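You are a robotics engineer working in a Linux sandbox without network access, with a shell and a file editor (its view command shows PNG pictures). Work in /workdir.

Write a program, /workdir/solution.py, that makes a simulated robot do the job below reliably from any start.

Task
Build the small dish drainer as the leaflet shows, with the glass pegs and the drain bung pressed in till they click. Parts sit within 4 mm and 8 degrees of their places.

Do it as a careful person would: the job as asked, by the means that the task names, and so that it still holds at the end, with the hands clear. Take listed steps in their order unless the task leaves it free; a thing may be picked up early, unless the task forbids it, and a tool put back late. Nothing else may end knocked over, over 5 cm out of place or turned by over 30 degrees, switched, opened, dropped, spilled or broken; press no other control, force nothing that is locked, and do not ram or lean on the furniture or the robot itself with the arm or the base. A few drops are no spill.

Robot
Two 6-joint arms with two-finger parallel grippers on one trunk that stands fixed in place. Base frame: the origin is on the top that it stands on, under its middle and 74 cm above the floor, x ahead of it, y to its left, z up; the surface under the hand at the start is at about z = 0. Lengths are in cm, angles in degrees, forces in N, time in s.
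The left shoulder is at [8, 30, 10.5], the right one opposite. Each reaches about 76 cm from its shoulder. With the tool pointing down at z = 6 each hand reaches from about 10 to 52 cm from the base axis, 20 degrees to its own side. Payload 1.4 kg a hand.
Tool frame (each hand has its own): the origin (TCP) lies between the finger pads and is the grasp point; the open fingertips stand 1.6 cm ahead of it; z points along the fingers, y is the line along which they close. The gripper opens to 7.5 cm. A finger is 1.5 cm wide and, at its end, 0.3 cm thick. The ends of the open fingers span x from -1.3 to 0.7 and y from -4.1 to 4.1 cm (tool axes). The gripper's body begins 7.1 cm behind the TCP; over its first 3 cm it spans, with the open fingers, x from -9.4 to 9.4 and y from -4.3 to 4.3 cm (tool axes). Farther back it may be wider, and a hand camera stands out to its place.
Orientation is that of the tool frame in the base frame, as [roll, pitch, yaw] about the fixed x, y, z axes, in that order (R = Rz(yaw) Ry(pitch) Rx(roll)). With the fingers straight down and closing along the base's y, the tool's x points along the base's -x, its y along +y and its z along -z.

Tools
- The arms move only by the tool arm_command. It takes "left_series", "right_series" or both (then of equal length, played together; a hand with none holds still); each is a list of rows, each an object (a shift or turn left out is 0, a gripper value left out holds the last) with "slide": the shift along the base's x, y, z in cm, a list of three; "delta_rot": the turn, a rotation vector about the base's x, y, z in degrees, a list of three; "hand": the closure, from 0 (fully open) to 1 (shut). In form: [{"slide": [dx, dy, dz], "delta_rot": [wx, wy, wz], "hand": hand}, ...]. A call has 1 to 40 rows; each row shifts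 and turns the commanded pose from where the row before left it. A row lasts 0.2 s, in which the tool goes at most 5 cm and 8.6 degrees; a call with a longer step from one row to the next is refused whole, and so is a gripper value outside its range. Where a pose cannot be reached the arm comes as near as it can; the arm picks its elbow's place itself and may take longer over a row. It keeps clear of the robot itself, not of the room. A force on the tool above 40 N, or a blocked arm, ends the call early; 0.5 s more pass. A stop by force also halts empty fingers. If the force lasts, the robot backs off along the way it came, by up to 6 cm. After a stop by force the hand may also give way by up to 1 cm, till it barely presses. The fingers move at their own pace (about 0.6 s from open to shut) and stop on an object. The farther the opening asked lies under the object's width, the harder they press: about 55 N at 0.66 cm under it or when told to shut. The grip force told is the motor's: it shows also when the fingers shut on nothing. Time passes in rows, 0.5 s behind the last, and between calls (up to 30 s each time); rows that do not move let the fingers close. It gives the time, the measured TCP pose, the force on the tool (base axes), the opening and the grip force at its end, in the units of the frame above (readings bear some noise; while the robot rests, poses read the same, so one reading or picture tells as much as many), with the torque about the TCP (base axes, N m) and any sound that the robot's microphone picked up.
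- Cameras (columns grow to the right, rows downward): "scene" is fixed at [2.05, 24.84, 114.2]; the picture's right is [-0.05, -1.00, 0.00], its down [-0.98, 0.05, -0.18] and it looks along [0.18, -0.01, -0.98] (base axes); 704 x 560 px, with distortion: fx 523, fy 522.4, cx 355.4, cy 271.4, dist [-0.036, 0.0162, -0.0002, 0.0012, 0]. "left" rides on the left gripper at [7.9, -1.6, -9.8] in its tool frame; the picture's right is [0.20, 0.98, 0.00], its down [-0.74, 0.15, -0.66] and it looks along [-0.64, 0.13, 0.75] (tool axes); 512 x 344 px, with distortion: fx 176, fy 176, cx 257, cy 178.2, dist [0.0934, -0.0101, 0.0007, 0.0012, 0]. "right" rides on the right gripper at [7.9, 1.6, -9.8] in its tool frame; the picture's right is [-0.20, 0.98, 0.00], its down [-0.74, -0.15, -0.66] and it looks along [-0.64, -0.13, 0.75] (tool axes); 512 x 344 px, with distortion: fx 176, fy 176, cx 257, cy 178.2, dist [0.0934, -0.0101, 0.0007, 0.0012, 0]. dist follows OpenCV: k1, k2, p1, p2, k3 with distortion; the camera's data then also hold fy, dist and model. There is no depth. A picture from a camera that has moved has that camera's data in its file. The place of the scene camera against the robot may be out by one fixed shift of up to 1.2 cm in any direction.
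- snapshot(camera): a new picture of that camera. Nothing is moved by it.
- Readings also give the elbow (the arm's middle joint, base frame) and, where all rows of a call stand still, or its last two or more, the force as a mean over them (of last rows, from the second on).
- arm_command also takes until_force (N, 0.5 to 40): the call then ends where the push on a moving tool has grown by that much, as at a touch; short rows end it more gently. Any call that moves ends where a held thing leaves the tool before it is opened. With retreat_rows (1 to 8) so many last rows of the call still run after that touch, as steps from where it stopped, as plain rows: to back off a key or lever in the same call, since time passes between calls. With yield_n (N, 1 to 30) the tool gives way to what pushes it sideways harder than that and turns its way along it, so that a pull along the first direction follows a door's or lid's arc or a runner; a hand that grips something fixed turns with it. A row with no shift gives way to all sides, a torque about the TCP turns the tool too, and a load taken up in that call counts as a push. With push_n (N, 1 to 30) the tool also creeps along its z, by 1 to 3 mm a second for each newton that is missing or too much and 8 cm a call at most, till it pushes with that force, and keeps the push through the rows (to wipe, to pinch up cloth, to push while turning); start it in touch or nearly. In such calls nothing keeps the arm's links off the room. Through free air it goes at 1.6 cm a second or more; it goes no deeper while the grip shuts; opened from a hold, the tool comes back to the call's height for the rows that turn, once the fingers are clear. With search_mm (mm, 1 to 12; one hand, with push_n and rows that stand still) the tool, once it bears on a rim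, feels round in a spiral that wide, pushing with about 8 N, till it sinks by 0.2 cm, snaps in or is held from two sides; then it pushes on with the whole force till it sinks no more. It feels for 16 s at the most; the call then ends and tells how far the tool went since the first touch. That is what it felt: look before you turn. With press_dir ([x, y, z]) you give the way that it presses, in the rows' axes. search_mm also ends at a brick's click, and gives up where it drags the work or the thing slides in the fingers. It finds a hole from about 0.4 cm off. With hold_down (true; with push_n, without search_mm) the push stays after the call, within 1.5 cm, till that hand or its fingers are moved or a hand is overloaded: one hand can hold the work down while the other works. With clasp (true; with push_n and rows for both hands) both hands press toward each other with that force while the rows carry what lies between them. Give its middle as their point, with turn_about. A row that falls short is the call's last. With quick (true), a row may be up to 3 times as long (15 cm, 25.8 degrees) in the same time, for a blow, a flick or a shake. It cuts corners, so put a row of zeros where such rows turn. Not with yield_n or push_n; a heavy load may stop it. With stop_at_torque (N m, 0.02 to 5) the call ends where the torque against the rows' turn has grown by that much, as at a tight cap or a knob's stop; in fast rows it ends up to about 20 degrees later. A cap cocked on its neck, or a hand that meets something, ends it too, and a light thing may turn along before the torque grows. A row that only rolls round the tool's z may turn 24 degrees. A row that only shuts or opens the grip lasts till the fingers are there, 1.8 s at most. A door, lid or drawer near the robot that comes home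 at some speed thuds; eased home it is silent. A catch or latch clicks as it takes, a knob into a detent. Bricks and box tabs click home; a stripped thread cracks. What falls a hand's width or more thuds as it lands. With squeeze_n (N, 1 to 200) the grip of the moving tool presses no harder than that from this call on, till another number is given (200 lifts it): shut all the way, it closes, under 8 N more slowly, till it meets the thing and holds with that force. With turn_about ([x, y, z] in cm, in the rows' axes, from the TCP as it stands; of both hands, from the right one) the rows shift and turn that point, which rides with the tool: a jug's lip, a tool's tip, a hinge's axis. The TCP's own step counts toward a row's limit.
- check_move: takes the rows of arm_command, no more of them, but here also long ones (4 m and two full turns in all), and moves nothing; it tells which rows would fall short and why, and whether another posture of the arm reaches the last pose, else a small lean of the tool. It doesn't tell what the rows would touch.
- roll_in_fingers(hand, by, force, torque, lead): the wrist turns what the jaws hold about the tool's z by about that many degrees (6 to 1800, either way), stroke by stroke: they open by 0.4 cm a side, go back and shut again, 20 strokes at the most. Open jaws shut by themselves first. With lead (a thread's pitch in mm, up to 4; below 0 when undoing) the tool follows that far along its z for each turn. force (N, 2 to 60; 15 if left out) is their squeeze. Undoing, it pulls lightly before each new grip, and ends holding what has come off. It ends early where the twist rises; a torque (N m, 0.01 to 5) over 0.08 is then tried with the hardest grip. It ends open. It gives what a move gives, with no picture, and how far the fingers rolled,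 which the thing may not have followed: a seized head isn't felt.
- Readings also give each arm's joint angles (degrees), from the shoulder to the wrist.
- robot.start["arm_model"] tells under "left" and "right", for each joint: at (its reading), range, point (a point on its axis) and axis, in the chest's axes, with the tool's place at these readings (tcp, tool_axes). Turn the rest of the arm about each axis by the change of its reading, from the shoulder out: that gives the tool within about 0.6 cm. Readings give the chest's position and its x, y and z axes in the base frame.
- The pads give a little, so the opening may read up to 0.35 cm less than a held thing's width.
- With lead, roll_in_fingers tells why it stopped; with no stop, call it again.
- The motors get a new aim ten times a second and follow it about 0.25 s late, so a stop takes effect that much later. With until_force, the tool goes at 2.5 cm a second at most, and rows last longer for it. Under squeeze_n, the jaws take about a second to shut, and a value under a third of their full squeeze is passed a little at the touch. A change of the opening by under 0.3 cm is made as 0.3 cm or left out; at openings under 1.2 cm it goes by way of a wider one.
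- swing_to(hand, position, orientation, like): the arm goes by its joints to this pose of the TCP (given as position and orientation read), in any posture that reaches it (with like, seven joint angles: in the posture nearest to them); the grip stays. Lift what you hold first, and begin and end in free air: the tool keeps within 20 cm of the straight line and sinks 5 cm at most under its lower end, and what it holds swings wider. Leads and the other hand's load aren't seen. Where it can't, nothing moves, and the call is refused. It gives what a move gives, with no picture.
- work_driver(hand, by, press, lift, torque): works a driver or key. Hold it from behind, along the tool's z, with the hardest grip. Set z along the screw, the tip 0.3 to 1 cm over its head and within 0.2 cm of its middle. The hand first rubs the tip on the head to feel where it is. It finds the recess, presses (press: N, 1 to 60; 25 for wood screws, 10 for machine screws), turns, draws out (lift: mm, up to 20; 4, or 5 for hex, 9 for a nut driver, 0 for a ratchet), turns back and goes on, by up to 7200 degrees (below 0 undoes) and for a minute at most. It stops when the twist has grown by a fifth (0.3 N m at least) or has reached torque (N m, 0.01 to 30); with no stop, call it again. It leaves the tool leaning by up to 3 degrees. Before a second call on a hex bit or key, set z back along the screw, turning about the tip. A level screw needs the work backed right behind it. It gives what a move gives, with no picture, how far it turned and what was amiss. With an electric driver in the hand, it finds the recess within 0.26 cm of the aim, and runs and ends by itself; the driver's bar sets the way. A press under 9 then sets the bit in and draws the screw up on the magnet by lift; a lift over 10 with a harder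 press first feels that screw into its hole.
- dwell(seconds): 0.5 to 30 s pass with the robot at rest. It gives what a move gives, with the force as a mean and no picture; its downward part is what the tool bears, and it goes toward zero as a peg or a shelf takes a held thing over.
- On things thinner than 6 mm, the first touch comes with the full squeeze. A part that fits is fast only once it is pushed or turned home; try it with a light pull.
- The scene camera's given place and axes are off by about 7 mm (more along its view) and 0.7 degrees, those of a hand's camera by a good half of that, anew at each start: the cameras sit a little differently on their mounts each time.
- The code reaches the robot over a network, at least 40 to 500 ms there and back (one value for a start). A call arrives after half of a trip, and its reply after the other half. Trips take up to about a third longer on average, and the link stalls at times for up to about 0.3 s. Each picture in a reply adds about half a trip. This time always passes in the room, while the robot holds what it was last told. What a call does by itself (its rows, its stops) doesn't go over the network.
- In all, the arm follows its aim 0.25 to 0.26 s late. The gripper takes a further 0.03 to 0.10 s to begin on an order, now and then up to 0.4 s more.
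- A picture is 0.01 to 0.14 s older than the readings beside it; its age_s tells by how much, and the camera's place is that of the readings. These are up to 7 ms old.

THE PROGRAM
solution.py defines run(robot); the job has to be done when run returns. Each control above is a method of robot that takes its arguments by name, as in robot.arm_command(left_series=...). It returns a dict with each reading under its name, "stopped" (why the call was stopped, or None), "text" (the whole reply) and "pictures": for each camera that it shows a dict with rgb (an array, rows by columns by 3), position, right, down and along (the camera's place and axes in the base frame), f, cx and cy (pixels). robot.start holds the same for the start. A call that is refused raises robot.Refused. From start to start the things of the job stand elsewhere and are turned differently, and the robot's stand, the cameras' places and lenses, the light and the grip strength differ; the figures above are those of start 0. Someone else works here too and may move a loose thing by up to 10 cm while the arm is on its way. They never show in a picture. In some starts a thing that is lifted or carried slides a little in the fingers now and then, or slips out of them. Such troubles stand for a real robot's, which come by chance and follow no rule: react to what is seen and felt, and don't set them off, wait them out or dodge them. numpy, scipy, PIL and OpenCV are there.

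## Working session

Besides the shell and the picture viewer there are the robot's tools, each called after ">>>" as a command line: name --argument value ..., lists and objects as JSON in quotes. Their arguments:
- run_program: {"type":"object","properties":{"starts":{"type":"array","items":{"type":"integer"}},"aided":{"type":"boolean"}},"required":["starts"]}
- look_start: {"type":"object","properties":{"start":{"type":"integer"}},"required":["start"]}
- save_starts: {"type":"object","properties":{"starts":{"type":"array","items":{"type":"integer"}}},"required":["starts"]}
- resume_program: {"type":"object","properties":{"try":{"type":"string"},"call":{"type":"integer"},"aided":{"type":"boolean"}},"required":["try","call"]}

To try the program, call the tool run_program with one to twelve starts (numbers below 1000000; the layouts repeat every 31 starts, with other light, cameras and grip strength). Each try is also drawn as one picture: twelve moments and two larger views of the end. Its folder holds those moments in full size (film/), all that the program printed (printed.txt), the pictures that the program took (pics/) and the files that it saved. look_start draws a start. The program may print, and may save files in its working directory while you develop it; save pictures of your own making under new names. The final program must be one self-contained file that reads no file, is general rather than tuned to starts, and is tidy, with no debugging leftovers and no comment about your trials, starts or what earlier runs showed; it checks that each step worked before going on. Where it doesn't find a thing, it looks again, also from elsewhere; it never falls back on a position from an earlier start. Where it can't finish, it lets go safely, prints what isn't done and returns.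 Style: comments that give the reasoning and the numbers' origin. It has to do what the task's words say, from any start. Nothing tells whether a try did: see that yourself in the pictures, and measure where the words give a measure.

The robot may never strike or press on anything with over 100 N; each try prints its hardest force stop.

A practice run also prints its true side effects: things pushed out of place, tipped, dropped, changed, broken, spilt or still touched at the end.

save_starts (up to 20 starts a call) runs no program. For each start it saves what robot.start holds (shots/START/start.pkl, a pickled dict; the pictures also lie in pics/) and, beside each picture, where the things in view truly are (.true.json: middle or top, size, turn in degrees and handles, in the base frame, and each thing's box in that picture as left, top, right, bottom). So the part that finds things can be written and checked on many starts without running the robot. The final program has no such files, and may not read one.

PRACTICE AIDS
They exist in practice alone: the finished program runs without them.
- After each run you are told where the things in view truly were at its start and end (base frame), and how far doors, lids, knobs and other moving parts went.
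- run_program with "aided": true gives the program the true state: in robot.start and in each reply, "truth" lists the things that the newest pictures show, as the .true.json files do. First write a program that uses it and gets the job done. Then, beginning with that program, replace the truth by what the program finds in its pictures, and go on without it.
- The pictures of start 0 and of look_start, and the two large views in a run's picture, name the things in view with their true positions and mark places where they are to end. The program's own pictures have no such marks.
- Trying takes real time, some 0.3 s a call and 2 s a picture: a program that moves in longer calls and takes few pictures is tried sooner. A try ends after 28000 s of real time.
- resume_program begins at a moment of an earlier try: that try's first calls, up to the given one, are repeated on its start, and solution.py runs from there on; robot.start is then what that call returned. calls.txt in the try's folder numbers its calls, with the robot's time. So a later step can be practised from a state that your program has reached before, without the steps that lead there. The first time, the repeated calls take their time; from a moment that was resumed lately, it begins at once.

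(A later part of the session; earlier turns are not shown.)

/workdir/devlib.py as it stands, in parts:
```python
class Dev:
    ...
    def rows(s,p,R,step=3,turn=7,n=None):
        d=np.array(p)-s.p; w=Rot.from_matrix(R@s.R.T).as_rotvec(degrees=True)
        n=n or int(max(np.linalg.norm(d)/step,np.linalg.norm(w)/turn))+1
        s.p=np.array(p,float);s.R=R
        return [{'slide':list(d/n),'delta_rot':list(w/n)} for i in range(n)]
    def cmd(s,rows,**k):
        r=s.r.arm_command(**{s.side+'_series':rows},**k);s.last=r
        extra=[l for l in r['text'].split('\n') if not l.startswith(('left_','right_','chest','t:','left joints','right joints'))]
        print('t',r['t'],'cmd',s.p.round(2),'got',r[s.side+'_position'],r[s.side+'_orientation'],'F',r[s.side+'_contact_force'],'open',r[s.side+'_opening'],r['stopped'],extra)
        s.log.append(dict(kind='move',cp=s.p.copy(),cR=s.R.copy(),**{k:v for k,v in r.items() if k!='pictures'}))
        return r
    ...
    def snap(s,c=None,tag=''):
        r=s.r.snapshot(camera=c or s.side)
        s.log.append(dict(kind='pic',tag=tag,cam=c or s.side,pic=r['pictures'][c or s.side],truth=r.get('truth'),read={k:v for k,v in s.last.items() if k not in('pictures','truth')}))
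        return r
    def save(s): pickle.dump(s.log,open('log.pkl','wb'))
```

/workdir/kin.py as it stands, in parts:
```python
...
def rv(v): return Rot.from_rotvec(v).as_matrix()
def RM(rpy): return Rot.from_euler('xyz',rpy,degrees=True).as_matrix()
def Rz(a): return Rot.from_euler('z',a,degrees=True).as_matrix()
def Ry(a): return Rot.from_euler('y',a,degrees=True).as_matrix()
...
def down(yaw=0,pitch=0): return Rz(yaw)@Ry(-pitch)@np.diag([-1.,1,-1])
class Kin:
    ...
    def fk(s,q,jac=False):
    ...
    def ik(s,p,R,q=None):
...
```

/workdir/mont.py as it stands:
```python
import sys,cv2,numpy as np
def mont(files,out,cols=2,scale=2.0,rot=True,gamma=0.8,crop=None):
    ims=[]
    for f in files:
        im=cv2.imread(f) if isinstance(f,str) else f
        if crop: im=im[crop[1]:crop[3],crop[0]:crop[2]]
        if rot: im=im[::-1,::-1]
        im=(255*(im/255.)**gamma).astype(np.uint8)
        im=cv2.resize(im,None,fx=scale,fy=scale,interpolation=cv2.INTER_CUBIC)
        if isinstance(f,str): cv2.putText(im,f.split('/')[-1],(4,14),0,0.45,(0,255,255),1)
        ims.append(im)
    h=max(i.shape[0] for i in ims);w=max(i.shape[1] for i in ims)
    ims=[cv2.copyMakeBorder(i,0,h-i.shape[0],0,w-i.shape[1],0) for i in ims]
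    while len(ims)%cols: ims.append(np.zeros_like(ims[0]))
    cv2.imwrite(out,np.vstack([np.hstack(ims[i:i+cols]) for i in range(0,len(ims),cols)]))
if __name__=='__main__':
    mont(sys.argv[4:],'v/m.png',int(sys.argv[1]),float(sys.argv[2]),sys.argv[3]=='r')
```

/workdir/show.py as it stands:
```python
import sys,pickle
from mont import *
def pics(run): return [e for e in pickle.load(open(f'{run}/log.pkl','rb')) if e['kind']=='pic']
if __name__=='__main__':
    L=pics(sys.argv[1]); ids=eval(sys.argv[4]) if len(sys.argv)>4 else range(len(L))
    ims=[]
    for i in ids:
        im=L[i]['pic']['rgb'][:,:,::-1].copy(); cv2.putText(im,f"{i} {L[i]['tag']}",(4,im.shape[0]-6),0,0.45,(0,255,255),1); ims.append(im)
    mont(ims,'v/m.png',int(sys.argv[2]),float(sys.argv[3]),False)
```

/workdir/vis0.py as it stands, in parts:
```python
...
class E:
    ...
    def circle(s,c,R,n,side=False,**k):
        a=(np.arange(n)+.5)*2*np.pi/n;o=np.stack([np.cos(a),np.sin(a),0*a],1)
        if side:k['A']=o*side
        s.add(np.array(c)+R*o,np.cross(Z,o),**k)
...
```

```bash
cd /workdir; cat > ctl1.py <<'EOF'
from vis0 import *
import sys
np.set_printoptions(precision=2,suppress=True,linewidth=200)
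st=pickle.load(open('shots/1/start.pkl','rb'));K=Kin(st,'left')
log=[e for e in pickle.load(open('runs/005_start1/log.pkl','rb')) if e['kind']=='move']
qp=K.at
for e in log[:26]:
    q0=np.array(e['left_joint angles'])[[0,1,3,4,5,6]]
    q=K.ik(np.array(e['left_position']),RM(e['left_orientation']),q0)[0];qc=K.ik(e['cp'],e['cR'],q0)[0]
    print((qc-qp).round(0),'err',q-qc,'read',q0-q);qp=qc
EOF
python3 ctl1.py
```

```text
[-0. -8.  5.  4.  0. -1.] err [-0.04 -0.04  0.51 -0.98 -0.4   0.36] read [ 0.04  0.11 -0.1  -0.   -0.    0.04]
[  0. -18.  20.  -2.   0.   0.] err [-0.09  0.08 -0.06  0.48 -0.3   0.21] read [-0.02  0.13 -0.05  0.03  0.   -0.01]
[ 0. -9. 17. -8. -0.  0.] err [-0.44  0.   -0.17  1.36 -0.3  -0.14] read [-0.06  0.07 -0.01 -0.06 -0.   -0.06]
[-26.  11.  -1. -10.   0. -26.] err [-0.03 -0.59  0.65  0.39 -0.02  1.07] read [ 0.04  0.08 -0.01 -0.02  0.01  0.04]
[  7.  20. -24.   4.  -0.   7.] err [-0.09 -0.67  0.65 -1.03 -0.06 -0.79] read [ 0.03  0.05 -0.05 -0.06  0.06  0.03]
[19. -4.  6. -2. -0. 19.] err [-0.18 -0.3   0.38  0.34 -0.29 -1.28] read [-0.02  0.04 -0.13 -0.02 -0.01 -0.01]
[13.  2. -3.  1.  0. 13.] err [-0.19 -0.73  0.69 -0.33 -0.33 -1.39] read [-0.01  0.07 -0.01  0.02  0.03 -0.01]
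[  5. -21.  24.  -3.  -0.   5.] err [ 0.06 -0.03 -0.    0.67 -0.31 -0.74] read [-0.03  0.02 -0.01 -0.05  0.01  0.07]
[ 3. -7. 11. -4. -0.  3.] err [-0.26 -0.1   0.02  0.93 -0.31 -0.96] read [-0.09  0.09 -0.05  0.02  0.02  0.02]
[-35.  -2.   2.   0.   0. -35.] err [-0.07 -0.26  0.39 -0.07  0.22  1.33] read [ 0.05 -0.03 -0.01 -0.02 -0.02  0.06]
[ 21.   3. -21.  18.   0. -24.] err [-0.28 -0.41  0.73 -1.18 -0.01  0.92] read [ 0.01  0.07 -0.02 -0.09  0.01  0.02]
[ 13.   1.  -0.  -0.  -0. -32.] err [-0.28 -0.05  0.06 -0.21 -0.24  1.22] read [ 0.08  0.01 -0.02 -0.08  0.04  0.09]
[  8.  15.   1. -16.   0.   8.] err [-0.05  0.11  0.13  0.82 -0.34 -0.86] read [-0.04  0.09 -0.1   0.05  0.04 -0.03]
[ 15. -16.  18.  -2.   0.  15.] err [-0.17  0.47 -0.56  0.82 -0.39 -1.37] read [ 0.04  0.03 -0.01 -0.05 -0.01  0.05]
[-33.  -0.  -2.   2.  -0. -33.] err [-0.14  0.09 -0.38 -0.08  0.19  1.16] read [0.03 0.05 0.02 0.   0.02 0.04]
[-21.  -1.  -6.   7.   0. -21.] err [ 0.02  0.33  0.17 -0.96  0.44  1.41] read [-0.    0.01  0.03  0.03 -0.04  0.11]
[  9.   9. -17.   8.  -0.  99.] err [-0.22 -0.11  0.15 -0.44  0.09 -1.82] read [ 0.02 -0.01 -0.09 -0.    0.01  0.02]
[-7. -2.  2.  0. -0. 38.] err [ 0.05  0.31 -0.23 -0.18  0.2  -1.65] read [-0.    0.05 -0.05  0.    0.    0.  ]
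[-14.  -4.   3.   0.  -0.  31.] err [ 0.36  0.34 -0.27 -0.18  0.28 -0.74] read [-0.07  0.01 -0.08 -0.02  0.02 -0.06]
[-14.  19.  -4. -15.   0. -14.] err [-0.04 -0.56  1.02  0.01  0.2   0.76] read [ 0.03  0.04 -0.11 -0.    0.   -0.06]
[-10. -13.  14.  -1.  -0. -10.] err [-0.2   0.21 -0.29  0.16  0.07  0.8 ] read [ 0.04 -0.04  0.05 -0.08  0.03  0.05]
[34. -8.  5.  3. -0. 34.] err [ 0.01 -0.22  0.68 -0.8  -0.28 -1.59] read [-0.11  0.02 -0.01 -0.07 -0.01 -0.11]
[ 15.  -2. -12.  14.  -0.  15.] err [-0.28 -0.18  0.61 -1.65 -0.44 -1.47] read [-0.01 -0.02  0.06 -0.01  0.05 -0.01]
[-46.  16. -17.   1.   0. -46.] err [ 0.15 -0.41  0.8  -0.93  0.33  1.25] read [-0.03  0.05 -0.04  0.02 -0.03 -0.02]
[  5.  13. -16.   3.   0. -75.] err [ 0.13 -0.42  0.46 -0.57  0.2   1.83] read [ 0.03  0.01 -0.04 -0.05  0.    0.03]
[ 11.  23. -19.  -4.  -0.  11.] err [ 0.02 -0.56  0.94 -0.38 -0.   -0.68] read [ 0.04 -0.05  0.   -0.06  0.    0.04]
```

```bash
cd /workdir; sed '/^if __name__/,$d' kin.py > solution.py; cat devlib.py >> solution.py; cat >> solution.py <<'EOF'
def run(robot):
    import time
    np.set_printoptions(precision=2,suppress=True,linewidth=200)
    d=Dev(robot);K=d.K
    d.go([31,36,10],down(0))
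    q0=K.ik(d.p,d.R)[0]
    def go(dq,n=1):
        p,R=K.fk(q0+dq);t=time.time()
        r=robot.arm_command(left_series=d.rows(p,R,n=n))
        show(dq,r,time.time()-t)
    def show(dq,r,t=0):
        q=K.ik(np.array(r['left_position']),RM(r['left_orientation']),q0)[0]
        print(r['t'],dq,q-q0,r['left_contact_force'],round(t,2))
    u=np.array([.1,.15,.2,.4,.2,.4])
    for k in list(range(0,9))+list(range(7,-9,-1)): go(u*k)
    show(u*-8,robot.dwell(seconds=1));show(u*-8,robot.dwell(seconds=5))
    for k in (8,-8,8,0,8,-8,0): go(u*k)
    for k in (8,-8,0): go(u*k,5)
EOF
```

```text
(no output)
```

>>> run_program --starts '[1]'

```text
start 1: the program crashed; ended at 38 s after 29 calls; force stops 0; side effects: none; picture: runs/006_start1/film.png
truly, at the start (base frame, cm): drainer base middle [26.7, 31.4, 1.2], turned -91.0 degrees; drainer rail middle [42.9, 47.7, 0.9], turned -88.0 degrees; drainer rail middle [44.8, 12.3, 0.9], turned -92.0 degrees; plate hoop middle [12.7, 63.9, 5.1], turned -5.0 degrees; plate hoop middle [16.1, 63.6, 5.1], turned -5.0 degrees; plate hoop middle [19.5, 63.3, 5.1], turned -5.0 degrees; plate hoop middle [22.8, 63.0, 5.1], turned -5.0 degrees; plate hoop middle [26.2, 62.8, 5.1], turned -5.0 degrees; plate hoop middle [29.6, 62.5, 5.1], turned -5.0 degrees; plate hoop middle [33.0, 62.2, 5.1], turned -5.0 degrees; cutlery cup middle [19.4, 4.5, 4.3], turned -87.0 degrees; cup divider middle [25.8, -5.5, 5.7], turned -83.0 degrees; glass peg middle [32.9, 6.3, 5.6], turned -90.0 degrees; glass peg middle [38.5, 6.3, 5.6], turned -90.0 degrees; glass peg middle [32.9, 0.7, 5.6], turned -90.0 degrees; glass peg middle [38.5, 0.7, 5.6], turned -90.0 degrees
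truly, at the end (base frame, cm): drainer base middle [26.7, 31.4, 1.2], turned -91.0 degrees; drainer rail middle [42.9, 47.7, 0.9], turned -88.0 degrees; drainer rail middle [44.8, 12.3, 0.9], turned -92.0 degrees; plate hoop middle [12.7, 63.9, 5.1], turned -5.0 degrees; plate hoop middle [16.1, 63.6, 5.1], turned -5.0 degrees; plate hoop middle [19.5, 63.3, 5.1], turned -5.0 degrees; plate hoop middle [22.8, 63.0, 5.1], turned -5.0 degrees; plate hoop middle [26.2, 62.8, 5.1], turned -5.0 degrees; plate hoop middle [29.6, 62.5, 5.1], turned -5.0 degrees; plate hoop middle [33.0, 62.2, 5.1], turned -5.0 degrees; cutlery cup middle [19.4, 4.5, 4.3], turned -87.0 degrees; cup divider middle [25.8, -5.5, 5.7], turned -83.0 degrees; glass peg middle [32.9, 6.3, 5.6], turned -90.0 degrees; glass peg middle [38.5, 6.3, 5.6], turned -90.0 degrees; glass peg middle [32.9, 0.7, 5.6], turned -90.0 degrees; glass peg middle [38.5, 0.7, 5.6], turned -90.0 degrees
0.78
11.8 [0.8 1.2 1.6 3.2 1.6 3.2] [0.73 1.14 1.34 3.02 1.14 2.87] [-1.4, -0.3, 0.7] 0.65
12.8 [0.7  1.05 1.4  2.8  1.4  2.8 ] [0.66 1.08 1.38 3.03 1.15 2.8 ] [1.6, 0.4, 0.6] 1.1
13.9 [0.6 0.9 1.2 2.4 1.2 2.4] [0.66 0.92 1.4  2.58 1.06 2.79] [3.0, 0.3, 0.9] 0.78
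15.0 [0.5  0.75 1.   2.   1.   2.  ] [0.62 0.86 1.06 2.36 1.08 2.55] [-0.2, 0.3, -1.0] 0.76
16.1 [0.4 0.6 0.8 1.6 0.8 1.6] [0.49 0.86 0.78 2.05 1.01 2.31] [-1.5, -0.5, -0.8] 0.74
17.2 [0.3  0.45 0.6  1.2  0.6  1.2 ] [0.16 0.77 0.56 1.57 0.81 1.67] [1.4, -0.1, -0.5] 0.75
18.3 [0.2 0.3 0.4 0.8 0.4 0.8] [0.14 0.7  0.21 1.2  0.68 1.35] [1.5, 0.5, -0.3] 0.95
19.4 [0.1  0.15 0.2  0.4  0.2  0.4 ] [0.08 0.49 0.21 0.63 0.46 0.68] [1.9, 0.3, -0.2] 0.64
20.5 [0. 0. 0. 0. 0. 0.] [-0.11  0.34  0.09  0.34  0.25  0.29] [1.0, 0.0, -1.6] 0.59
21.6 [-0.1  -0.15 -0.2  -0.4  -0.2  -0.4 ] [-0.23  0.29 -0.11  0.11  0.06 -0.03] [0.6, -1.3, -0.6] 0.67
22.7 [-0.2 -0.3 -0.4 -0.8 -0.4 -0.8] [-0.28 -0.31 -0.15 -0.65 -0.03 -0.18] [2.9, 0.1, 0.1] 0.67
23.8 [-0.3  -0.45 -0.6  -1.2  -0.6  -1.2 ] [-0.36 -0.4  -0.27 -1.1  -0.29 -0.85] [1.8, 0.5, 0.7] 0.92
24.9 [-0.4 -0.6 -0.8 -1.6 -0.8 -1.6] [-0.49 -0.45 -0.62 -1.37 -0.55 -1.08] [1.0, 0.6, -0.6] 0.64
25.9 [-0.5  -0.75 -1.   -2.   -1.   -2.  ] [-0.4  -0.43 -0.99 -1.52 -0.58 -1.48] [-1.0, -0.5, -2.0] 0.64
27.1 [-0.6 -0.9 -1.2 -2.4 -1.2 -2.4] [-0.66 -0.48 -1.24 -1.88 -0.86 -1.93] [0.0, 0.0, -1.6] 0.62
28.1 [-0.7  -1.05 -1.4  -2.8  -1.4  -2.8 ] [-0.73 -0.85 -1.3  -2.53 -1.07 -2.48] [1.8, -0.3, -0.3] 0.66
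29.2 [-0.8 -1.2 -1.6 -3.2 -1.6 -3.2] [-0.92 -0.89 -1.44 -2.8  -1.31 -2.76] [-0.3, -0.5, -1.7] 0.82
31.1 [-0.8 -1.2 -1.6 -3.2 -1.6 -3.2] [-0.95 -0.91 -1.5  -2.79 -1.45 -2.89] [0.3, 0.0, -1.9] 0
37.0 [-0.8 -1.2 -1.6 -3.2 -1.6 -3.2] [-0.91 -0.93 -1.57 -2.82 -1.37 -2.85] [0.4, 0.2, -1.4] 0
Traceback (most recent call last):
  File "solution.py", line 80, in run
    for k in (8,-8,8,0,8,-8,0): go(u*k)
                                ~~^^^^^
  File "solution.py", line 72, in go
    r=robot.arm_command(left_series=d.rows(p,R,n=n))
Refused: row 1 steps farther than a row can; nothing moved
```

```bash
cd /workdir; sed '/^if __name__/,$d' kin.py > solution.py; cat devlib.py >> solution.py; cat >> solution.py <<'EOF'
def run(robot):
    import time
    np.set_printoptions(precision=2,suppress=True,linewidth=200)
    d=Dev(robot);K=d.K
    def err(r,p,R): return np.r_[p-np.array(r['left_position']),Rot.from_matrix(R@RM(r['left_orientation']).T).as_rotvec(degrees=True)]
    for p,y in (([31,36,10],0),([27,36,5],90),([36,44,5],90),([20,24,10],0),([32,16,10],-90)):
        p=np.array(p,float);R=down(y)
        r=robot.arm_command(left_series=d.rows(p,R));print(p,y,'\n arrive',r['t'],err(r,p,R))
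        for k in range(2):
            r=robot.arm_command(left_series=d.rows(p,R));print(' wait  ',r['t'],err(r,p,R))
        for k in range(5):
            e=err(r,p,R)
            r=robot.arm_command(left_series=d.rows(d.p+e[:3],rv(np.radians(e[3:]))@d.R));print(' corr  ',r['t'],err(r,p,R))
        for k in range(4):
            p=p-[0,0,.4]
            r=robot.arm_command(left_series=d.rows(d.p-[0,0,.4],d.R,n=2));print(' down  ',r['t'],err(r,p,R))
EOF
```

```text
(no output)
```

>>> run_program --starts '[1]'

```text
start 1: the program ran to its end; ended at 78 s after 60 calls; force stops 0; side effects: none; picture: runs/007_start1/film.png
truly, at the start (base frame, cm): drainer base middle [26.7, 31.4, 1.2], turned -91.0 degrees; drainer rail middle [42.9, 47.7, 0.9], turned -88.0 degrees; drainer rail middle [44.8, 12.3, 0.9], turned -92.0 degrees; plate hoop middle [12.7, 63.9, 5.1], turned -5.0 degrees; plate hoop middle [16.1, 63.6, 5.1], turned -5.0 degrees; plate hoop middle [19.5, 63.3, 5.1], turned -5.0 degrees; plate hoop middle [22.8, 63.0, 5.1], turned -5.0 degrees; plate hoop middle [26.2, 62.8, 5.1], turned -5.0 degrees; plate hoop middle [29.6, 62.5, 5.1], turned -5.0 degrees; plate hoop middle [33.0, 62.2, 5.1], turned -5.0 degrees; cutlery cup middle [19.4, 4.5, 4.3], turned -87.0 degrees; cup divider middle [25.8, -5.5, 5.7], turned -83.0 degrees; glass peg middle [32.9, 6.3, 5.6], turned -90.0 degrees; glass peg middle [38.5, 6.3, 5.6], turned -90.0 degrees; glass peg middle [32.9, 0.7, 5.6], turned -90.0 degrees; glass peg middle [38.5, 0.7, 5.6], turned -90.0 degrees
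truly, at the end (base frame, cm): drainer base middle [26.7, 31.4, 1.2], turned -91.0 degrees; drainer rail middle [42.9, 47.7, 0.9], turned -88.0 degrees; drainer rail middle [44.8, 12.3, 0.9], turned -92.0 degrees; plate hoop middle [12.7, 63.9, 5.1], turned -5.0 degrees; plate hoop middle [16.1, 63.6, 5.1], turned -5.0 degrees; plate hoop middle [19.5, 63.3, 5.1], turned -5.0 degrees; plate hoop middle [22.8, 63.0, 5.1], turned -5.0 degrees; plate hoop middle [26.2, 62.8, 5.1], turned -5.0 degrees; plate hoop middle [29.6, 62.5, 5.1], turned -5.0 degrees; plate hoop middle [33.0, 62.2, 5.1], turned -5.0 degrees; cutlery cup middle [19.4, 4.5, 4.3], turned -87.0 degrees; cup divider middle [25.8, -5.5, 5.7], turned -83.0 degrees; glass peg middle [32.9, 6.3, 5.6], turned -90.0 degrees; glass peg middle [38.5, 6.3, 5.6], turned -90.0 degrees; glass peg middle [32.9, 0.7, 5.6], turned -90.0 degrees; glass peg middle [38.5, 0.7, 5.6], turned -90.0 degrees
rrive 17.8 [ 0.38  0.05  0.03  0.19 -0.7   1.4 ]
 wait   18.9 [ 0.25  0.05  0.05  0.1  -0.5   0.5 ]
 wait   20.0 [ 0.26  0.05  0.05  0.1  -0.5   0.5 ]
 corr   21.1 [ 0.01 -0.06  0.09 -0.1  -0.   -0.  ]
 corr   22.2 [-0.04 -0.04  0.08 -0.1  -0.   -0.1 ]
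 corr   23.3 [-0.07  0.    0.01 -0.2   0.2  -0.1 ]
 corr   24.4 [-0.05 -0.03  0.   -0.1   0.2  -0.3 ]
 corr   25.5 [-0.05 -0.04 -0.03  0.1   0.1  -0.3 ]
 down   26.7 [ 0.13  0.06 -0.19  0.3  -0.3  -0.3 ]
 down   28.1 [ 0.1   0.06 -0.24  0.3  -0.3  -0.3 ]
 down   29.3 [ 0.02  0.   -0.28  0.3  -0.3  -0.3 ]
 down   30.6 [ 0.08 -0.02 -0.28  0.3  -0.3  -0.4 ]
[36. 44.  5.] 90 
 arrive 32.5 [-0.17 -0.05  0.1  -0.4   0.9  -0.6 ]
 wait   33.6 [ 0.    0.09  0.08 -0.1   0.3  -0.5 ]
 wait   34.7 [-0.01  0.09  0.08 -0.1   0.4  -0.5 ]
 corr   35.8 [-0.02 -0.02  0.    0.    0.2  -0.  ]
 corr   36.9 [ 0.   -0.02  0.02  0.    0.2   0.2 ]
 corr   38.0 [-0.07  0.05 -0.03  0.1  -0.4   0.4 ]
 corr   39.0 [ 0.1  -0.03  0.    0.3  -0.4   0.1 ]
 corr   40.1 [ 0.17  0.01  0.1   0.3  -0.5   0.  ]
 down   41.4 [ 0.18  0.04 -0.02  0.3  -0.4   0.  ]
 down   42.7 [ 0.24  0.06 -0.03  0.2  -0.3   0.  ]
 down   44.0 [ 0.28  0.05 -0.12  0.1  -0.2   0.  ]
 down   45.3 [ 0.19 -0.08 -0.19  0.1  -0.1  -0.1 ]
[20. 24. 10.] 0 
 arrive 48.8 [-0.26  0.13  0.12  0.5   0.1  -0.8 ]
 wait   49.9 [-0.16  0.13  0.08  0.4  -0.2  -0.6 ]
 wait   51.1 [-0.16  0.13  0.08  0.4  -0.2  -0.6 ]
 corr   52.2 [-0.05  0.05 -0.02  0.1   0.3  -0.1 ]
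 corr   53.2 [ 0.03 -0.01 -0.04  0.1   0.3   0.  ]
 corr   54.3 [ 0.1  -0.04  0.06 -0.3  -0.1   0.3 ]
 corr   55.4 [-0.03 -0.17  0.01 -0.2  -0.2  -0.2 ]
 corr   56.5 [ 0.04 -0.01 -0.02 -0.2  -0.1   0.6 ]
 down   57.8 [ 0.23 -0.04 -0.14 -0.3  -0.5   0.7 ]
 down   59.1 [ 0.2  -0.04 -0.13 -0.3  -0.4   0.6 ]
 down   60.4 [ 0.22 -0.11 -0.2  -0.3  -0.4   0.5 ]
 down   61.7 [ 0.27 -0.06 -0.15 -0.3  -0.4   0.6 ]
[32. 16. 10.] -90 
 arrive 65.2 [ 0.13  0.06  0.06  0.39  0.61 -1.6 ]
 wait   66.2 [ 0.09  0.02  0.05  0.3   0.4  -0.3 ]
 wait   67.3 [ 0.09  0.03  0.05  0.3   0.4  -0.3 ]
 corr   68.4 [-0.03 -0.07  0.07 -0.1  -0.1  -0.3 ]
 corr   69.5 [ 0.03  0.05  0.   -0.   -0.1   0.2 ]
 corr   70.6 [ 0.03  0.03  0.01 -0.1  -0.2   0.3 ]
 corr   71.7 [-0.05 -0.08 -0.02 -0.1  -0.1   0.1 ]
 corr   72.8 [-0.01 -0.01 -0.02 -0.   -0.1   0.2 ]
 down   74.1 [ 0.18 -0.16 -0.04 -0.3  -0.5   0.1 ]
 down   75.4 [ 0.1  -0.15 -0.14 -0.2  -0.3   0.1 ]
 down   76.7 [ 0.13 -0.16 -0.11 -0.2  -0.2   0.1 ]
 down   77.9 [ 0.05 -0.05 -0.24  0.    0.    0.2 ]
```

```bash
cd /workdir; cat $(ls -d runs/* | tail -1)/printed.txt
```

```text
[31. 36. 10.] 0 
 arrive 1.5 [ 0.37  0.2   0.03  0.41 -0.9  -1.1 ]
 wait   2.6 [ 0.12  0.09  0.11  0.2  -0.3  -0.6 ]
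 wait   3.7 [ 0.13  0.09  0.11  0.2  -0.3  -0.6 ]
 corr   4.8 [-0.01 -0.04 -0.05  0.2   0.   -0.  ]
 corr   5.9 [-0.08  0.06 -0.05 -0.1   0.    0.3 ]
 corr   7.0 [-0.03  0.04  0.02 -0.1  -0.1   0.3 ]
 corr   8.1 [ 0.09 -0.03  0.05 -0.1   0.    0.1 ]
 corr   9.2 [ 0.05 -0.03  0.03 -0.1   0.    0.1 ]
 down   10.5 [-0.02 -0.1  -0.17 -0.1   0.2  -0.  ]
 down   11.8 [ 0.   -0.05 -0.16 -0.1   0.    0.  ]
 down   13.0 [-0.01 -0.1  -0.26 -0.1   0.1  -0.  ]
 down   14.3 [ 0.06 -0.03 -0.19 -0.1   0.    0.1 ]
[27. 36.  5.] 90 
 arrive 17.8 [ 0.38  0.05  0.03  0.19 -0.7   1.4 ]
 wait   18.9 [ 0.25  0.05  0.05  0.1  -0.5   0.5 ]
 wait   20.0 [ 0.26  0.05  0.05  0.1  -0.5   0.5 ]
 corr   21.1 [ 0.01 -0.06  0.09 -0.1  -0.   -0.  ]
 corr   22.2 [-0.04 -0.04  0.08 -0.1  -0.   -0.1 ]
 corr   23.3 [-0.07  0.    0.01 -0.2   0.2  -0.1 ]
 corr   24.4 [-0.05 -0.03  0.   -0.1   0.2  -0.3 ]
 corr   25.5 [-0.05 -0.04 -0.03  0.1   0.1  -0.3 ]
 down   26.7 [ 0.13  0.06 -0.19  0.3  -0.3  -0.3 ]
 down   28.1 [ 0.1   0.06 -0.24  0.3  -0.3  -0.3 ]
 down   29.3 [ 0.02  0.   -0.28  0.3  -0.3  -0.3 ]
 down   30.6 [ 0.08 -0.02 -0.28  0.3  -0.3  -0.4 ]
[36. 44.  5.] 90 
 arrive 32.5 [-0.17 -0.05  0.1  -0.4   0.9  -0.6 ]
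 wait   33.6 [ 0.    0.09  0.08 -0.1   0.3  -0.5 ]
 wait   34.7 [-0.01  0.09  0.08 -0.1   0.4  -0.5 ]
 corr   35.8 [-0.02 -0.02  0.    0.    0.2  -0.  ]
 corr   36.9 [ 0.   -0.02  0.02  0.    0.2   0.2 ]
 corr   38.0 [-0.07  0.05 -0.03  0.1  -0.4   0.4 ]
 corr   39.0 [ 0.1  -0.03  0.    0.3  -0.4   0.1 ]
 corr   40.1 [ 0.17  0.01  0.1   0.3  -0.5   0.  ]
 down   41.4 [ 0.18  0.04 -0.02  0.3  -0.4   0.  ]
 down   42.7 [ 0.24  0.06 -0.03  0.2  -0.3   0.  ]
 down   44.0 [ 0.28  0.05 -0.12  0.1  -0.2   0.  ]
 down   45.3 [ 0.19 -0.08 -0.19  0.1  -0.1  -0.1 ]
[20. 24. 10.] 0 
 arrive 48.8 [-0.26  0.13  0.12  0.5   0.1  -0.8 ]
 wait   49.9 [-0.16  0.13  0.08  0.4  -0.2  -0.6 ]
 wait   51.1 [-0.16  0.13  0.08  0.4  -0.2  -0.6 ]
 corr   52.2 [-0.05  0.05 -0.02  0.1   0.3  -0.1 ]
 corr   53.2 [ 0.03 -0.01 -0.04  0.1   0.3   0.  ]
 corr   54.3 [ 0.1  -0.04  0.06 -0.3  -0.1   0.3 ]
 corr   55.4 [-0.03 -0.17  0.01 -0.2  -0.2  -0.2 ]
 corr   56.5 [ 0.04 -0.01 -0.02 -0.2  -0.1   0.6 ]
 down   57.8 [ 0.23 -0.04 -0.14 -0.3  -0.5   0.7 ]
 down   59.1 [ 0.2  -0.04 -0.13 -0.3  -0.4   0.6 ]
 down   60.4 [ 0.22 -0.11 -0.2  -0.3  -0.4   0.5 ]
 down   61.7 [ 0.27 -0.06 -0.15 -0.3  -0.4   0.6 ]
[32. 16. 10.] -90 
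 arrive 65.2 [ 0.13  0.06  0.06  0.39  0.61 -1.6 ]
 wait   66.2 [ 0.09  0.02  0.05  0.3   0.4  -0.3 ]
 wait   67.3 [ 0.09  0.03  0.05  0.3   0.4  -0.3 ]
 corr   68.4 [-0.03 -0.07  0.07 -0.1  -0.1  -0.3 ]
 corr   69.5 [ 0.03  0.05  0.   -0.   -0.1   0.2 ]
 corr   70.6 [ 0.03  0.03  0.01 -0.1  -0.2   0.3 ]
 corr   71.7 [-0.05 -0.08 -0.02 -0.1  -0.1   0.1 ]
 corr   72.8 [-0.01 -0.01 -0.02 -0.   -0.1   0.2 ]
 down   74.1 [ 0.18 -0.16 -0.04 -0.3  -0.5   0.1 ]
 down   75.4 [ 0.1  -0.15 -0.14 -0.2  -0.3   0.1 ]
 down   76.7 [ 0.13 -0.16 -0.11 -0.2  -0.2   0.1 ]
 down   77.9 [ 0.05 -0.05 -0.24  0.    0.    0.2 ]
```

```bash
cd /workdir
sed '/^if __name__/,$d' kin.py > solution.py; cat devlib.py >> solution.py; cat >> solution.py <<'EOF'
def run(robot):
    d=Dev(robot);e=Dev(robot,'right');e.log=d.log
    def v(p,yaw,pitch=0,tilt=0,a=d,snap=True):
        h=np.degrees(np.arctan2(p[1]-(30 if a is d else -30),p[0]-6))
        R=Rz(h)@Ry(-tilt)@Rz(-h)@down(yaw,pitch)
        if a.go(p,R):
            a.cmd([{}]*2)
            if snap:a.snap(tag=str((p,yaw,pitch,tilt)))
    v([25,30,15],0)
    v([20,52,15],80);v([20,56,15],90,0,8);v([26,60,15],90,0,14);v([16,62,14],90,0,8);v([13,62,15],20,0,10);v([20,63,14],0,0,8);v([28,63,14],0,0,15);v([14,56,16],45,0,5)
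    v([10,56,22],80,30,10)
    for h in(0,.25,.5,.7,.85,1,0):
        d.cmd([{'hand':h}]*6);d.snap(tag=f'hand{h}')
    v([26,30,18],0,10,snap=False)
    v([34,12,15],-60,0,12);v([35,5,14],-50,0,15);v([30,3,14],0,0,10);v([26,-3,15],-50,0,15);v([24,-5,15],0,0,15);v([20,-2,15],-70,0,10);v([20,4,12],0);v([20,6,12],-90)
    v([26,16,15],0,0,snap=False)
    v([32,-25,20],40,20,a=e,snap=False);v([28,-16,20],90,30,a=e);v([24,-12,17],90,0,5,a=e);v([30,-8,17],70,0,12,a=e);v([20,-8,17],60,0,5,a=e)
    v([24,-14,18],90,25,a=e,snap=False)
    for y in(0,-45,-90,45,90):
        v([26,14,15],y,snap=False);e.snap(tag=f'L{y}')
    d.save()
EOF
```

```text
(no output)
```

>>> run_program --starts '[1]'

```text
start 1: the program ran to its end; ended at 146 s after 101 calls; force stops 0; side effects: none; picture: runs/008_start1/film.png
truly, at the start (base frame, cm): drainer base middle [26.7, 31.4, 1.2], turned -91.0 degrees; drainer rail middle [42.9, 47.7, 0.9], turned -88.0 degrees; drainer rail middle [44.8, 12.3, 0.9], turned -92.0 degrees; plate hoop middle [12.7, 63.9, 5.1], turned -5.0 degrees; plate hoop middle [16.1, 63.6, 5.1], turned -5.0 degrees; plate hoop middle [19.5, 63.3, 5.1], turned -5.0 degrees; plate hoop middle [22.8, 63.0, 5.1], turned -5.0 degrees; plate hoop middle [26.2, 62.8, 5.1], turned -5.0 degrees; plate hoop middle [29.6, 62.5, 5.1], turned -5.0 degrees; plate hoop middle [33.0, 62.2, 5.1], turned -5.0 degrees; cutlery cup middle [19.4, 4.5, 4.3], turned -87.0 degrees; cup divider middle [25.8, -5.5, 5.7], turned -83.0 degrees; glass peg middle [32.9, 6.3, 5.6], turned -90.0 degrees; glass peg middle [38.5, 6.3, 5.6], turned -90.0 degrees; glass peg middle [32.9, 0.7, 5.6], turned -90.0 degrees; glass peg middle [38.5, 0.7, 5.6], turned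 -90.0 degrees
truly, at the end (base frame, cm): drainer base middle [26.7, 31.4, 1.2], turned -91.0 degrees; drainer rail middle [42.9, 47.7, 0.9], turned -88.0 degrees; drainer rail middle [44.8, 12.3, 0.9], turned -92.0 degrees; plate hoop middle [12.7, 63.9, 5.1], turned -5.0 degrees; plate hoop middle [16.1, 63.6, 5.1], turned -5.0 degrees; plate hoop middle [19.5, 63.3, 5.1], turned -5.0 degrees; plate hoop middle [22.8, 63.0, 5.1], turned -5.0 degrees; plate hoop middle [26.2, 62.8, 5.1], turned -5.0 degrees; plate hoop middle [29.6, 62.5, 5.1], turned -5.0 degrees; plate hoop middle [33.0, 62.2, 5.1], turned -5.0 degrees; cutlery cup middle [19.4, 4.5, 4.3], turned -87.0 degrees; cup divider middle [25.8, -5.5, 5.7], turned -83.0 degrees; glass peg middle [32.9, 6.3, 5.6], turned -90.0 degrees; glass peg middle [38.5, 6.3, 5.6], turned -90.0 degrees; glass peg middle [32.9, 0.7, 5.6], turned -90.0 degrees; glass peg middle [38.5, 0.7, 5.6], turned -90.0 degrees
 15.9, 14.77] [179.9, 0.0, 178.9] F [0.7, 0.3, -0.9] open 7.5 None []
t 104.9 cmd [26. 16. 15.] got [26.18, 15.88, 14.84] [179.9, 0.0, 179.7] F [2.3, -1.6, -0.5] open 7.5 None []
t 107.2 cmd [ 32. -25.  20.] got [31.89, -25.27, 19.92] [180.0, 19.3, -141.5] F [2.1, -0.4, 1.3] open 7.5 None []
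t 108.5 cmd [ 32. -25.  20.] got [31.87, -25.17, 19.94] [-179.9, 19.3, -140.8] F [0.2, 0.7, 0.3] open 7.5 None []
t 111.0 cmd [ 28. -16.  20.] got [28.24, -16.18, 20.02] [-179.4, 29.6, -91.3] F [0.4, -0.3, 0.5] open 7.5 None []
t 112.3 cmd [ 28. -16.  20.] got [28.2, -16.13, 20.02] [-179.3, 29.7, -90.5] F [0.2, -0.2, 1.5] open 7.5 None []
t 114.5 cmd [ 24. -12.  17.] got [23.92, -11.65, 16.91] [-176.9, 5.2, -88.4] F [-1.2, -1.7, -1.8] open 7.5 None []
t 115.8 cmd [ 24. -12.  17.] got [23.96, -11.91, 16.98] [-176.3, 4.3, -89.3] F [-0.8, -1.2, -1.0] open 7.5 None []
t 118.1 cmd [30. -8. 17.] got [29.81, -8.24, 16.91] [-174.7, 10.1, -108.1] F [-1.7, -1.2, -0.7] open 7.5 None []
t 119.4 cmd [30. -8. 17.] got [29.84, -8.18, 16.91] [-174.7, 10.2, -108.9] F [-1.9, -2.1, -1.7] open 7.5 None []
t 121.7 cmd [20. -8. 17.] got [20.35, -7.87, 16.91] [-179.3, 5.5, -118.4] F [1.0, 0.3, 0.0] open 7.5 None []
t 123.0 cmd [20. -8. 17.] got [20.18, -7.95, 16.96] [-179.4, 5.4, -119.3] F [1.0, 2.1, 0.2] open 7.5 None []
t 125.8 cmd [ 24. -14.  18.] got [24.07, -14.17, 18.02] [-179.9, 24.4, -91.1] F [0.7, 0.9, 0.6] open 7.5 None []
t 127.1 cmd [ 24. -14.  18.] got [24.06, -14.13, 17.98] [-179.8, 24.6, -90.4] F [1.7, 1.0, 0.9] open 7.5 None []
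t 128.2 cmd [26. 14. 15.] got [26.01, 14.0, 14.95] [-179.9, 0.2, 179.4] F [-2.5, 1.0, -2.3] open 7.5 None []
t 129.5 cmd [26. 14. 15.] got [26.04, 13.88, 14.93] [-179.9, 0.1, 179.8] F [-2.5, 1.1, -1.7] open 7.5 None []
t 132.4 cmd [26. 14. 15.] got [26.01, 13.83, 14.92] [-180.0, 0.2, 136.7] F [1.9, -1.0, 0.2] open 7.5 None []
t 133.7 cmd [26. 14. 15.] got [26.03, 13.84, 14.93] [-180.0, 0.2, 135.5] F [-0.2, 0.0, -0.2] open 7.5 None []
t 136.5 cmd [26. 14. 15.] got [26.05, 13.97, 14.98] [180.0, 0.0, 91.7] F [0.8, -2.1, 1.1] open 7.5 None []
t 137.8 cmd [26. 14. 15.] got [26.08, 13.95, 14.98] [180.0, 0.0, 90.7] F [0.4, 0.0, 0.6] open 7.5 None []
t 143.3 cmd [26. 14. 15.] got [25.86, 14.07, 14.95] [179.8, 0.0, -136.4] F [1.7, -0.9, 2.2] open 7.5 None []
t 144.6 cmd [26. 14. 15.] got [25.9, 14.03, 14.94] [179.8, 0.0, -135.3] F [2.0, -0.7, 1.2] open 7.5 None []
UNREACHABLE [26, 14, 15] [ 30.  -9. 107.  82.  90. 120.] 6.69160932073859e-07 -2.1556864285763737
```

```bash
cd /workdir; R=$(ls -d runs/* | tail -1); echo $R; grep UNR $R/printed.txt; python3 show.py $R 5 0.8
```

```text
runs/008_start1
UNREACHABLE [26, 14, 15] [ 30.  -9. 107.  82.  90. 120.] 6.69160932073859e-07 -2.1556864285763737
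```

View /workdir/v/m.png

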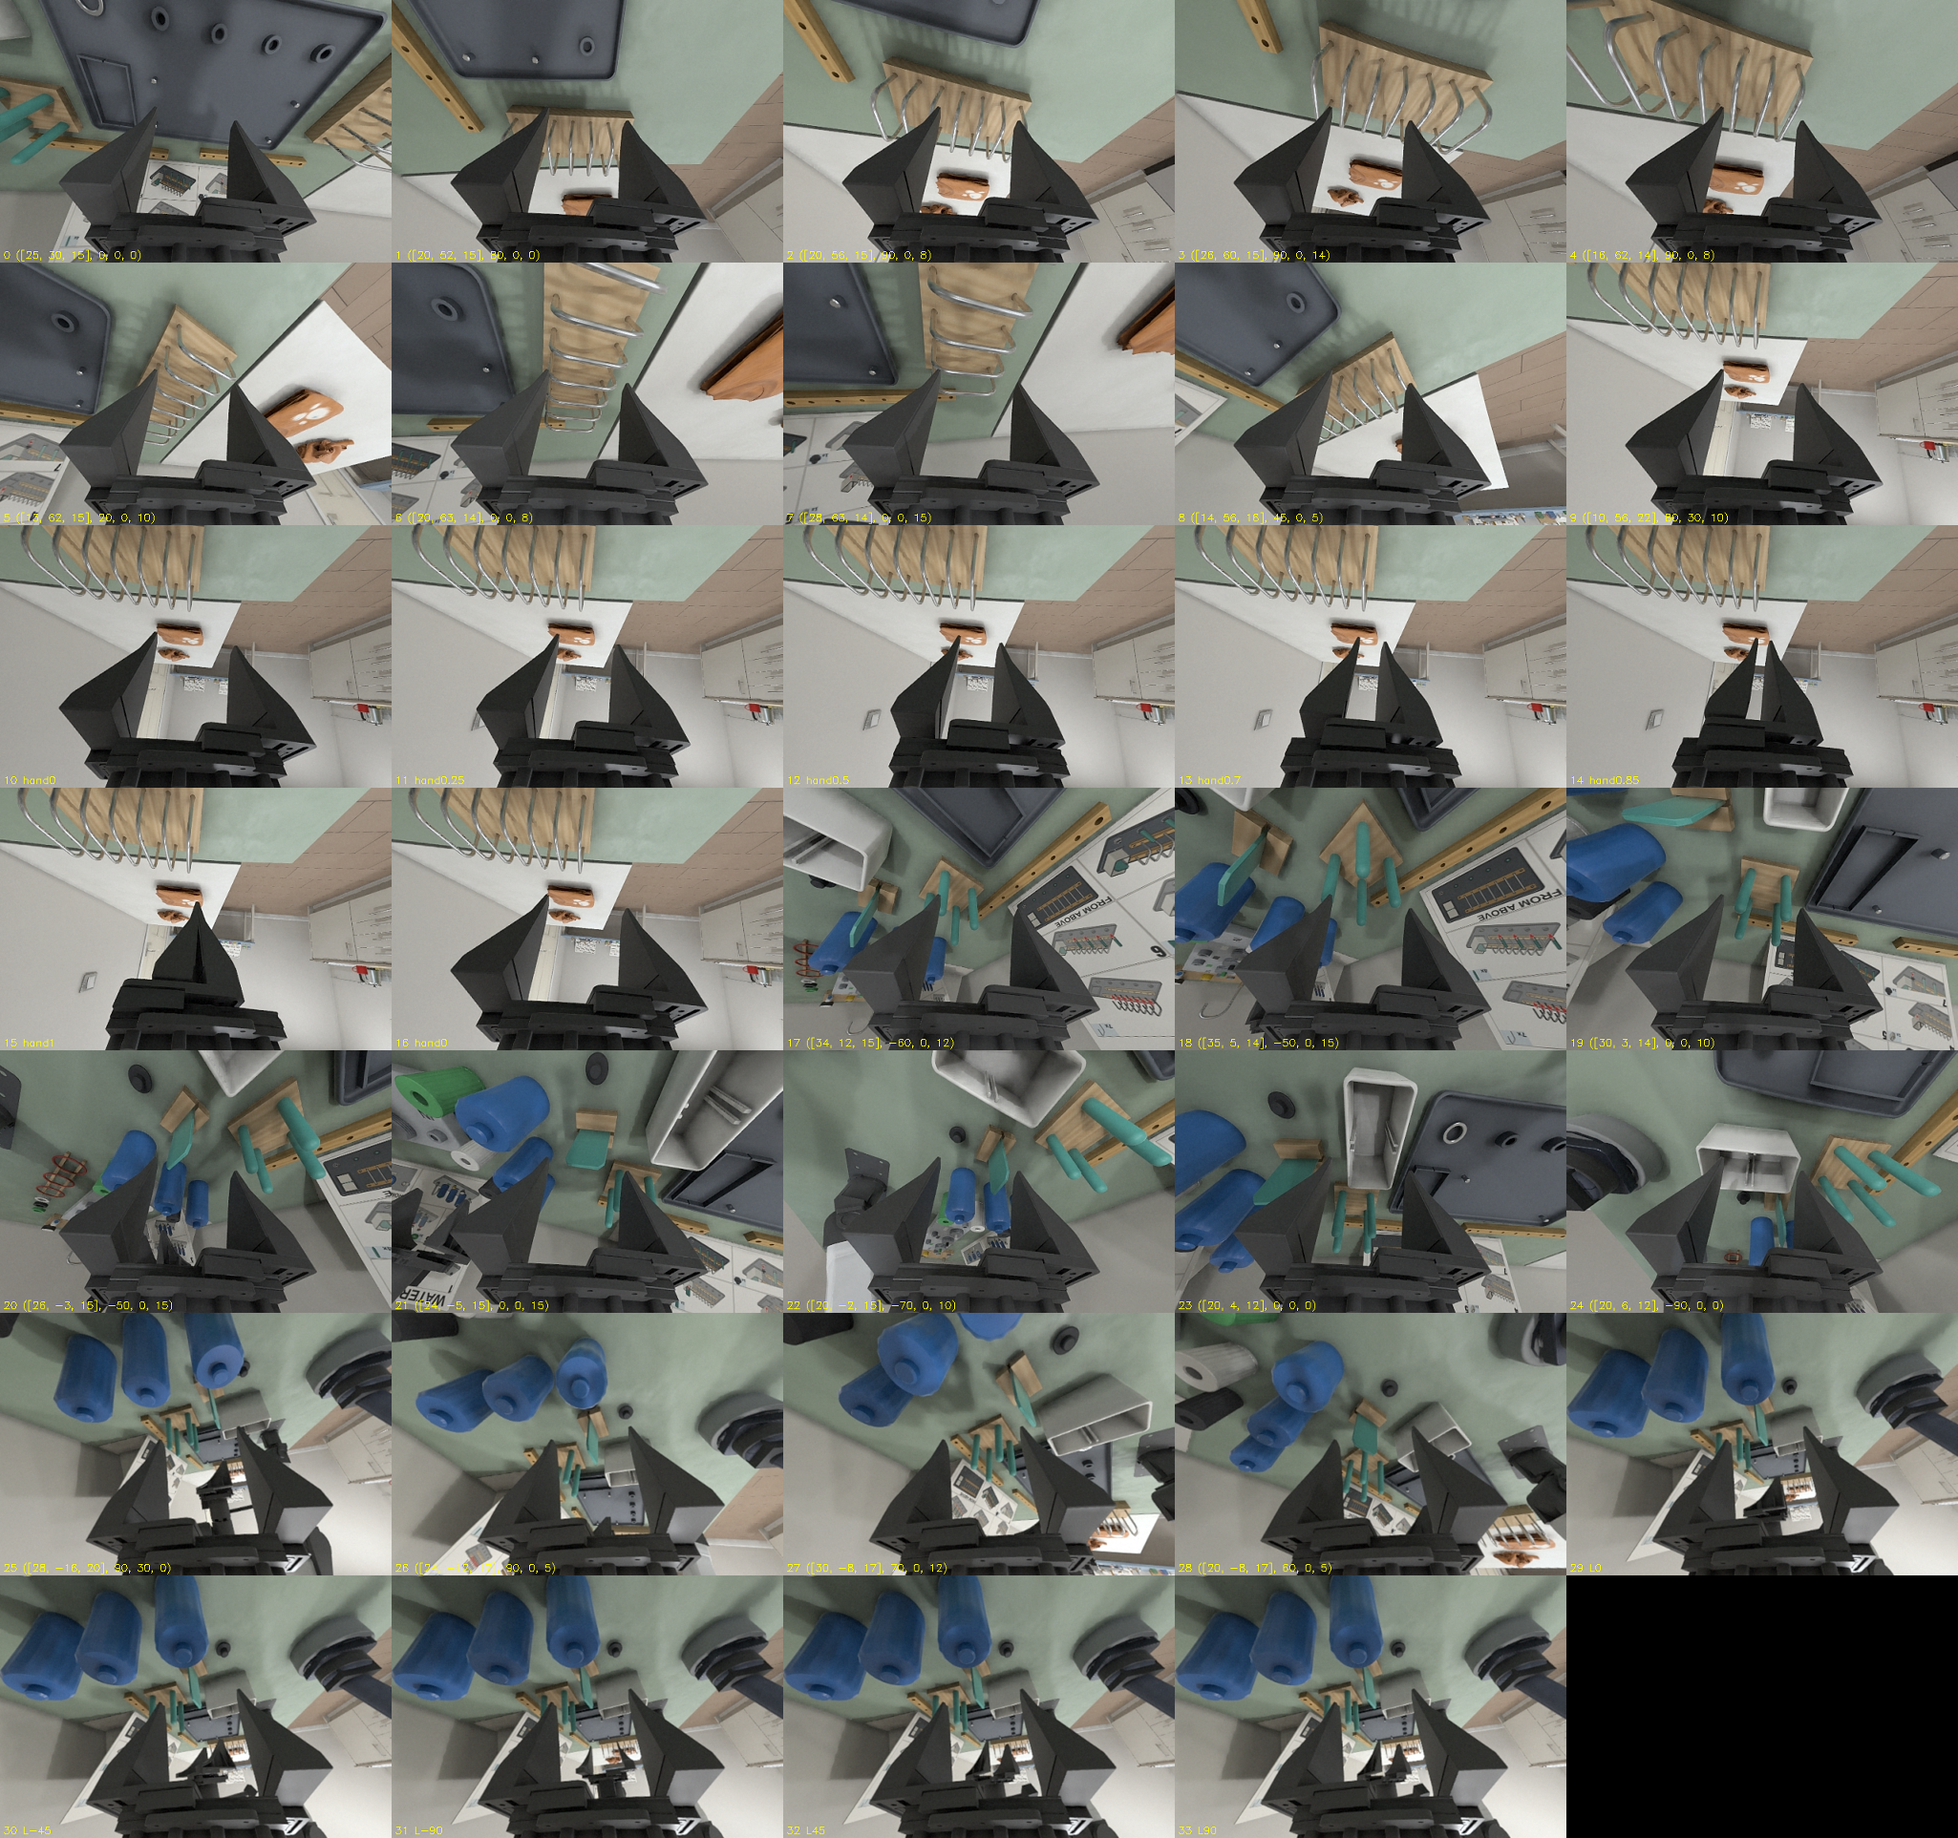

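```bash
cd /workdir; cat > gridv.py <<'EOF'
from show import *
def gv(im,x0,y0,x1,y1,s=3,gamma=.55,st=20):
    im=cv2.resize((255*(im[y0:y1,x0:x1,::-1]/255.)**gamma).astype(np.uint8),None,fx=s,fy=s,interpolation=cv2.INTER_CUBIC)
    for x in range(-(-x0//st)*st,x1,st):
        cv2.putText(im,str(x),(int((x-x0+.5)*s)-12,12),0,.38,(0,0,255),1)
        for y in range(-(-y0//st)*st,y1,st):cv2.circle(im,(int((x-x0+.5)*s),int((y-y0+.5)*s)),1,(0,255,255),-1)
    for y in range(-(-y0//st)*st,y1,st):cv2.putText(im,str(y),(0,int((y-y0+.5)*s)+4),0,.38,(0,0,255),1)
    return im
EOF
python3 -c "
from gridv import *
L=pics('runs/008_start1')
print([L[i]['read']['left_opening'] for i in range(10,17)])
mont([gv(L[i]['pic']['rgb'],65,130,425,344,2.6) for i in (10,12,13,15)],'v/m.png',2,1,False,1)"
```

```text
[7.5, 5.6, 3.8, 2.3, 1.1, 0.0, 7.5]
```

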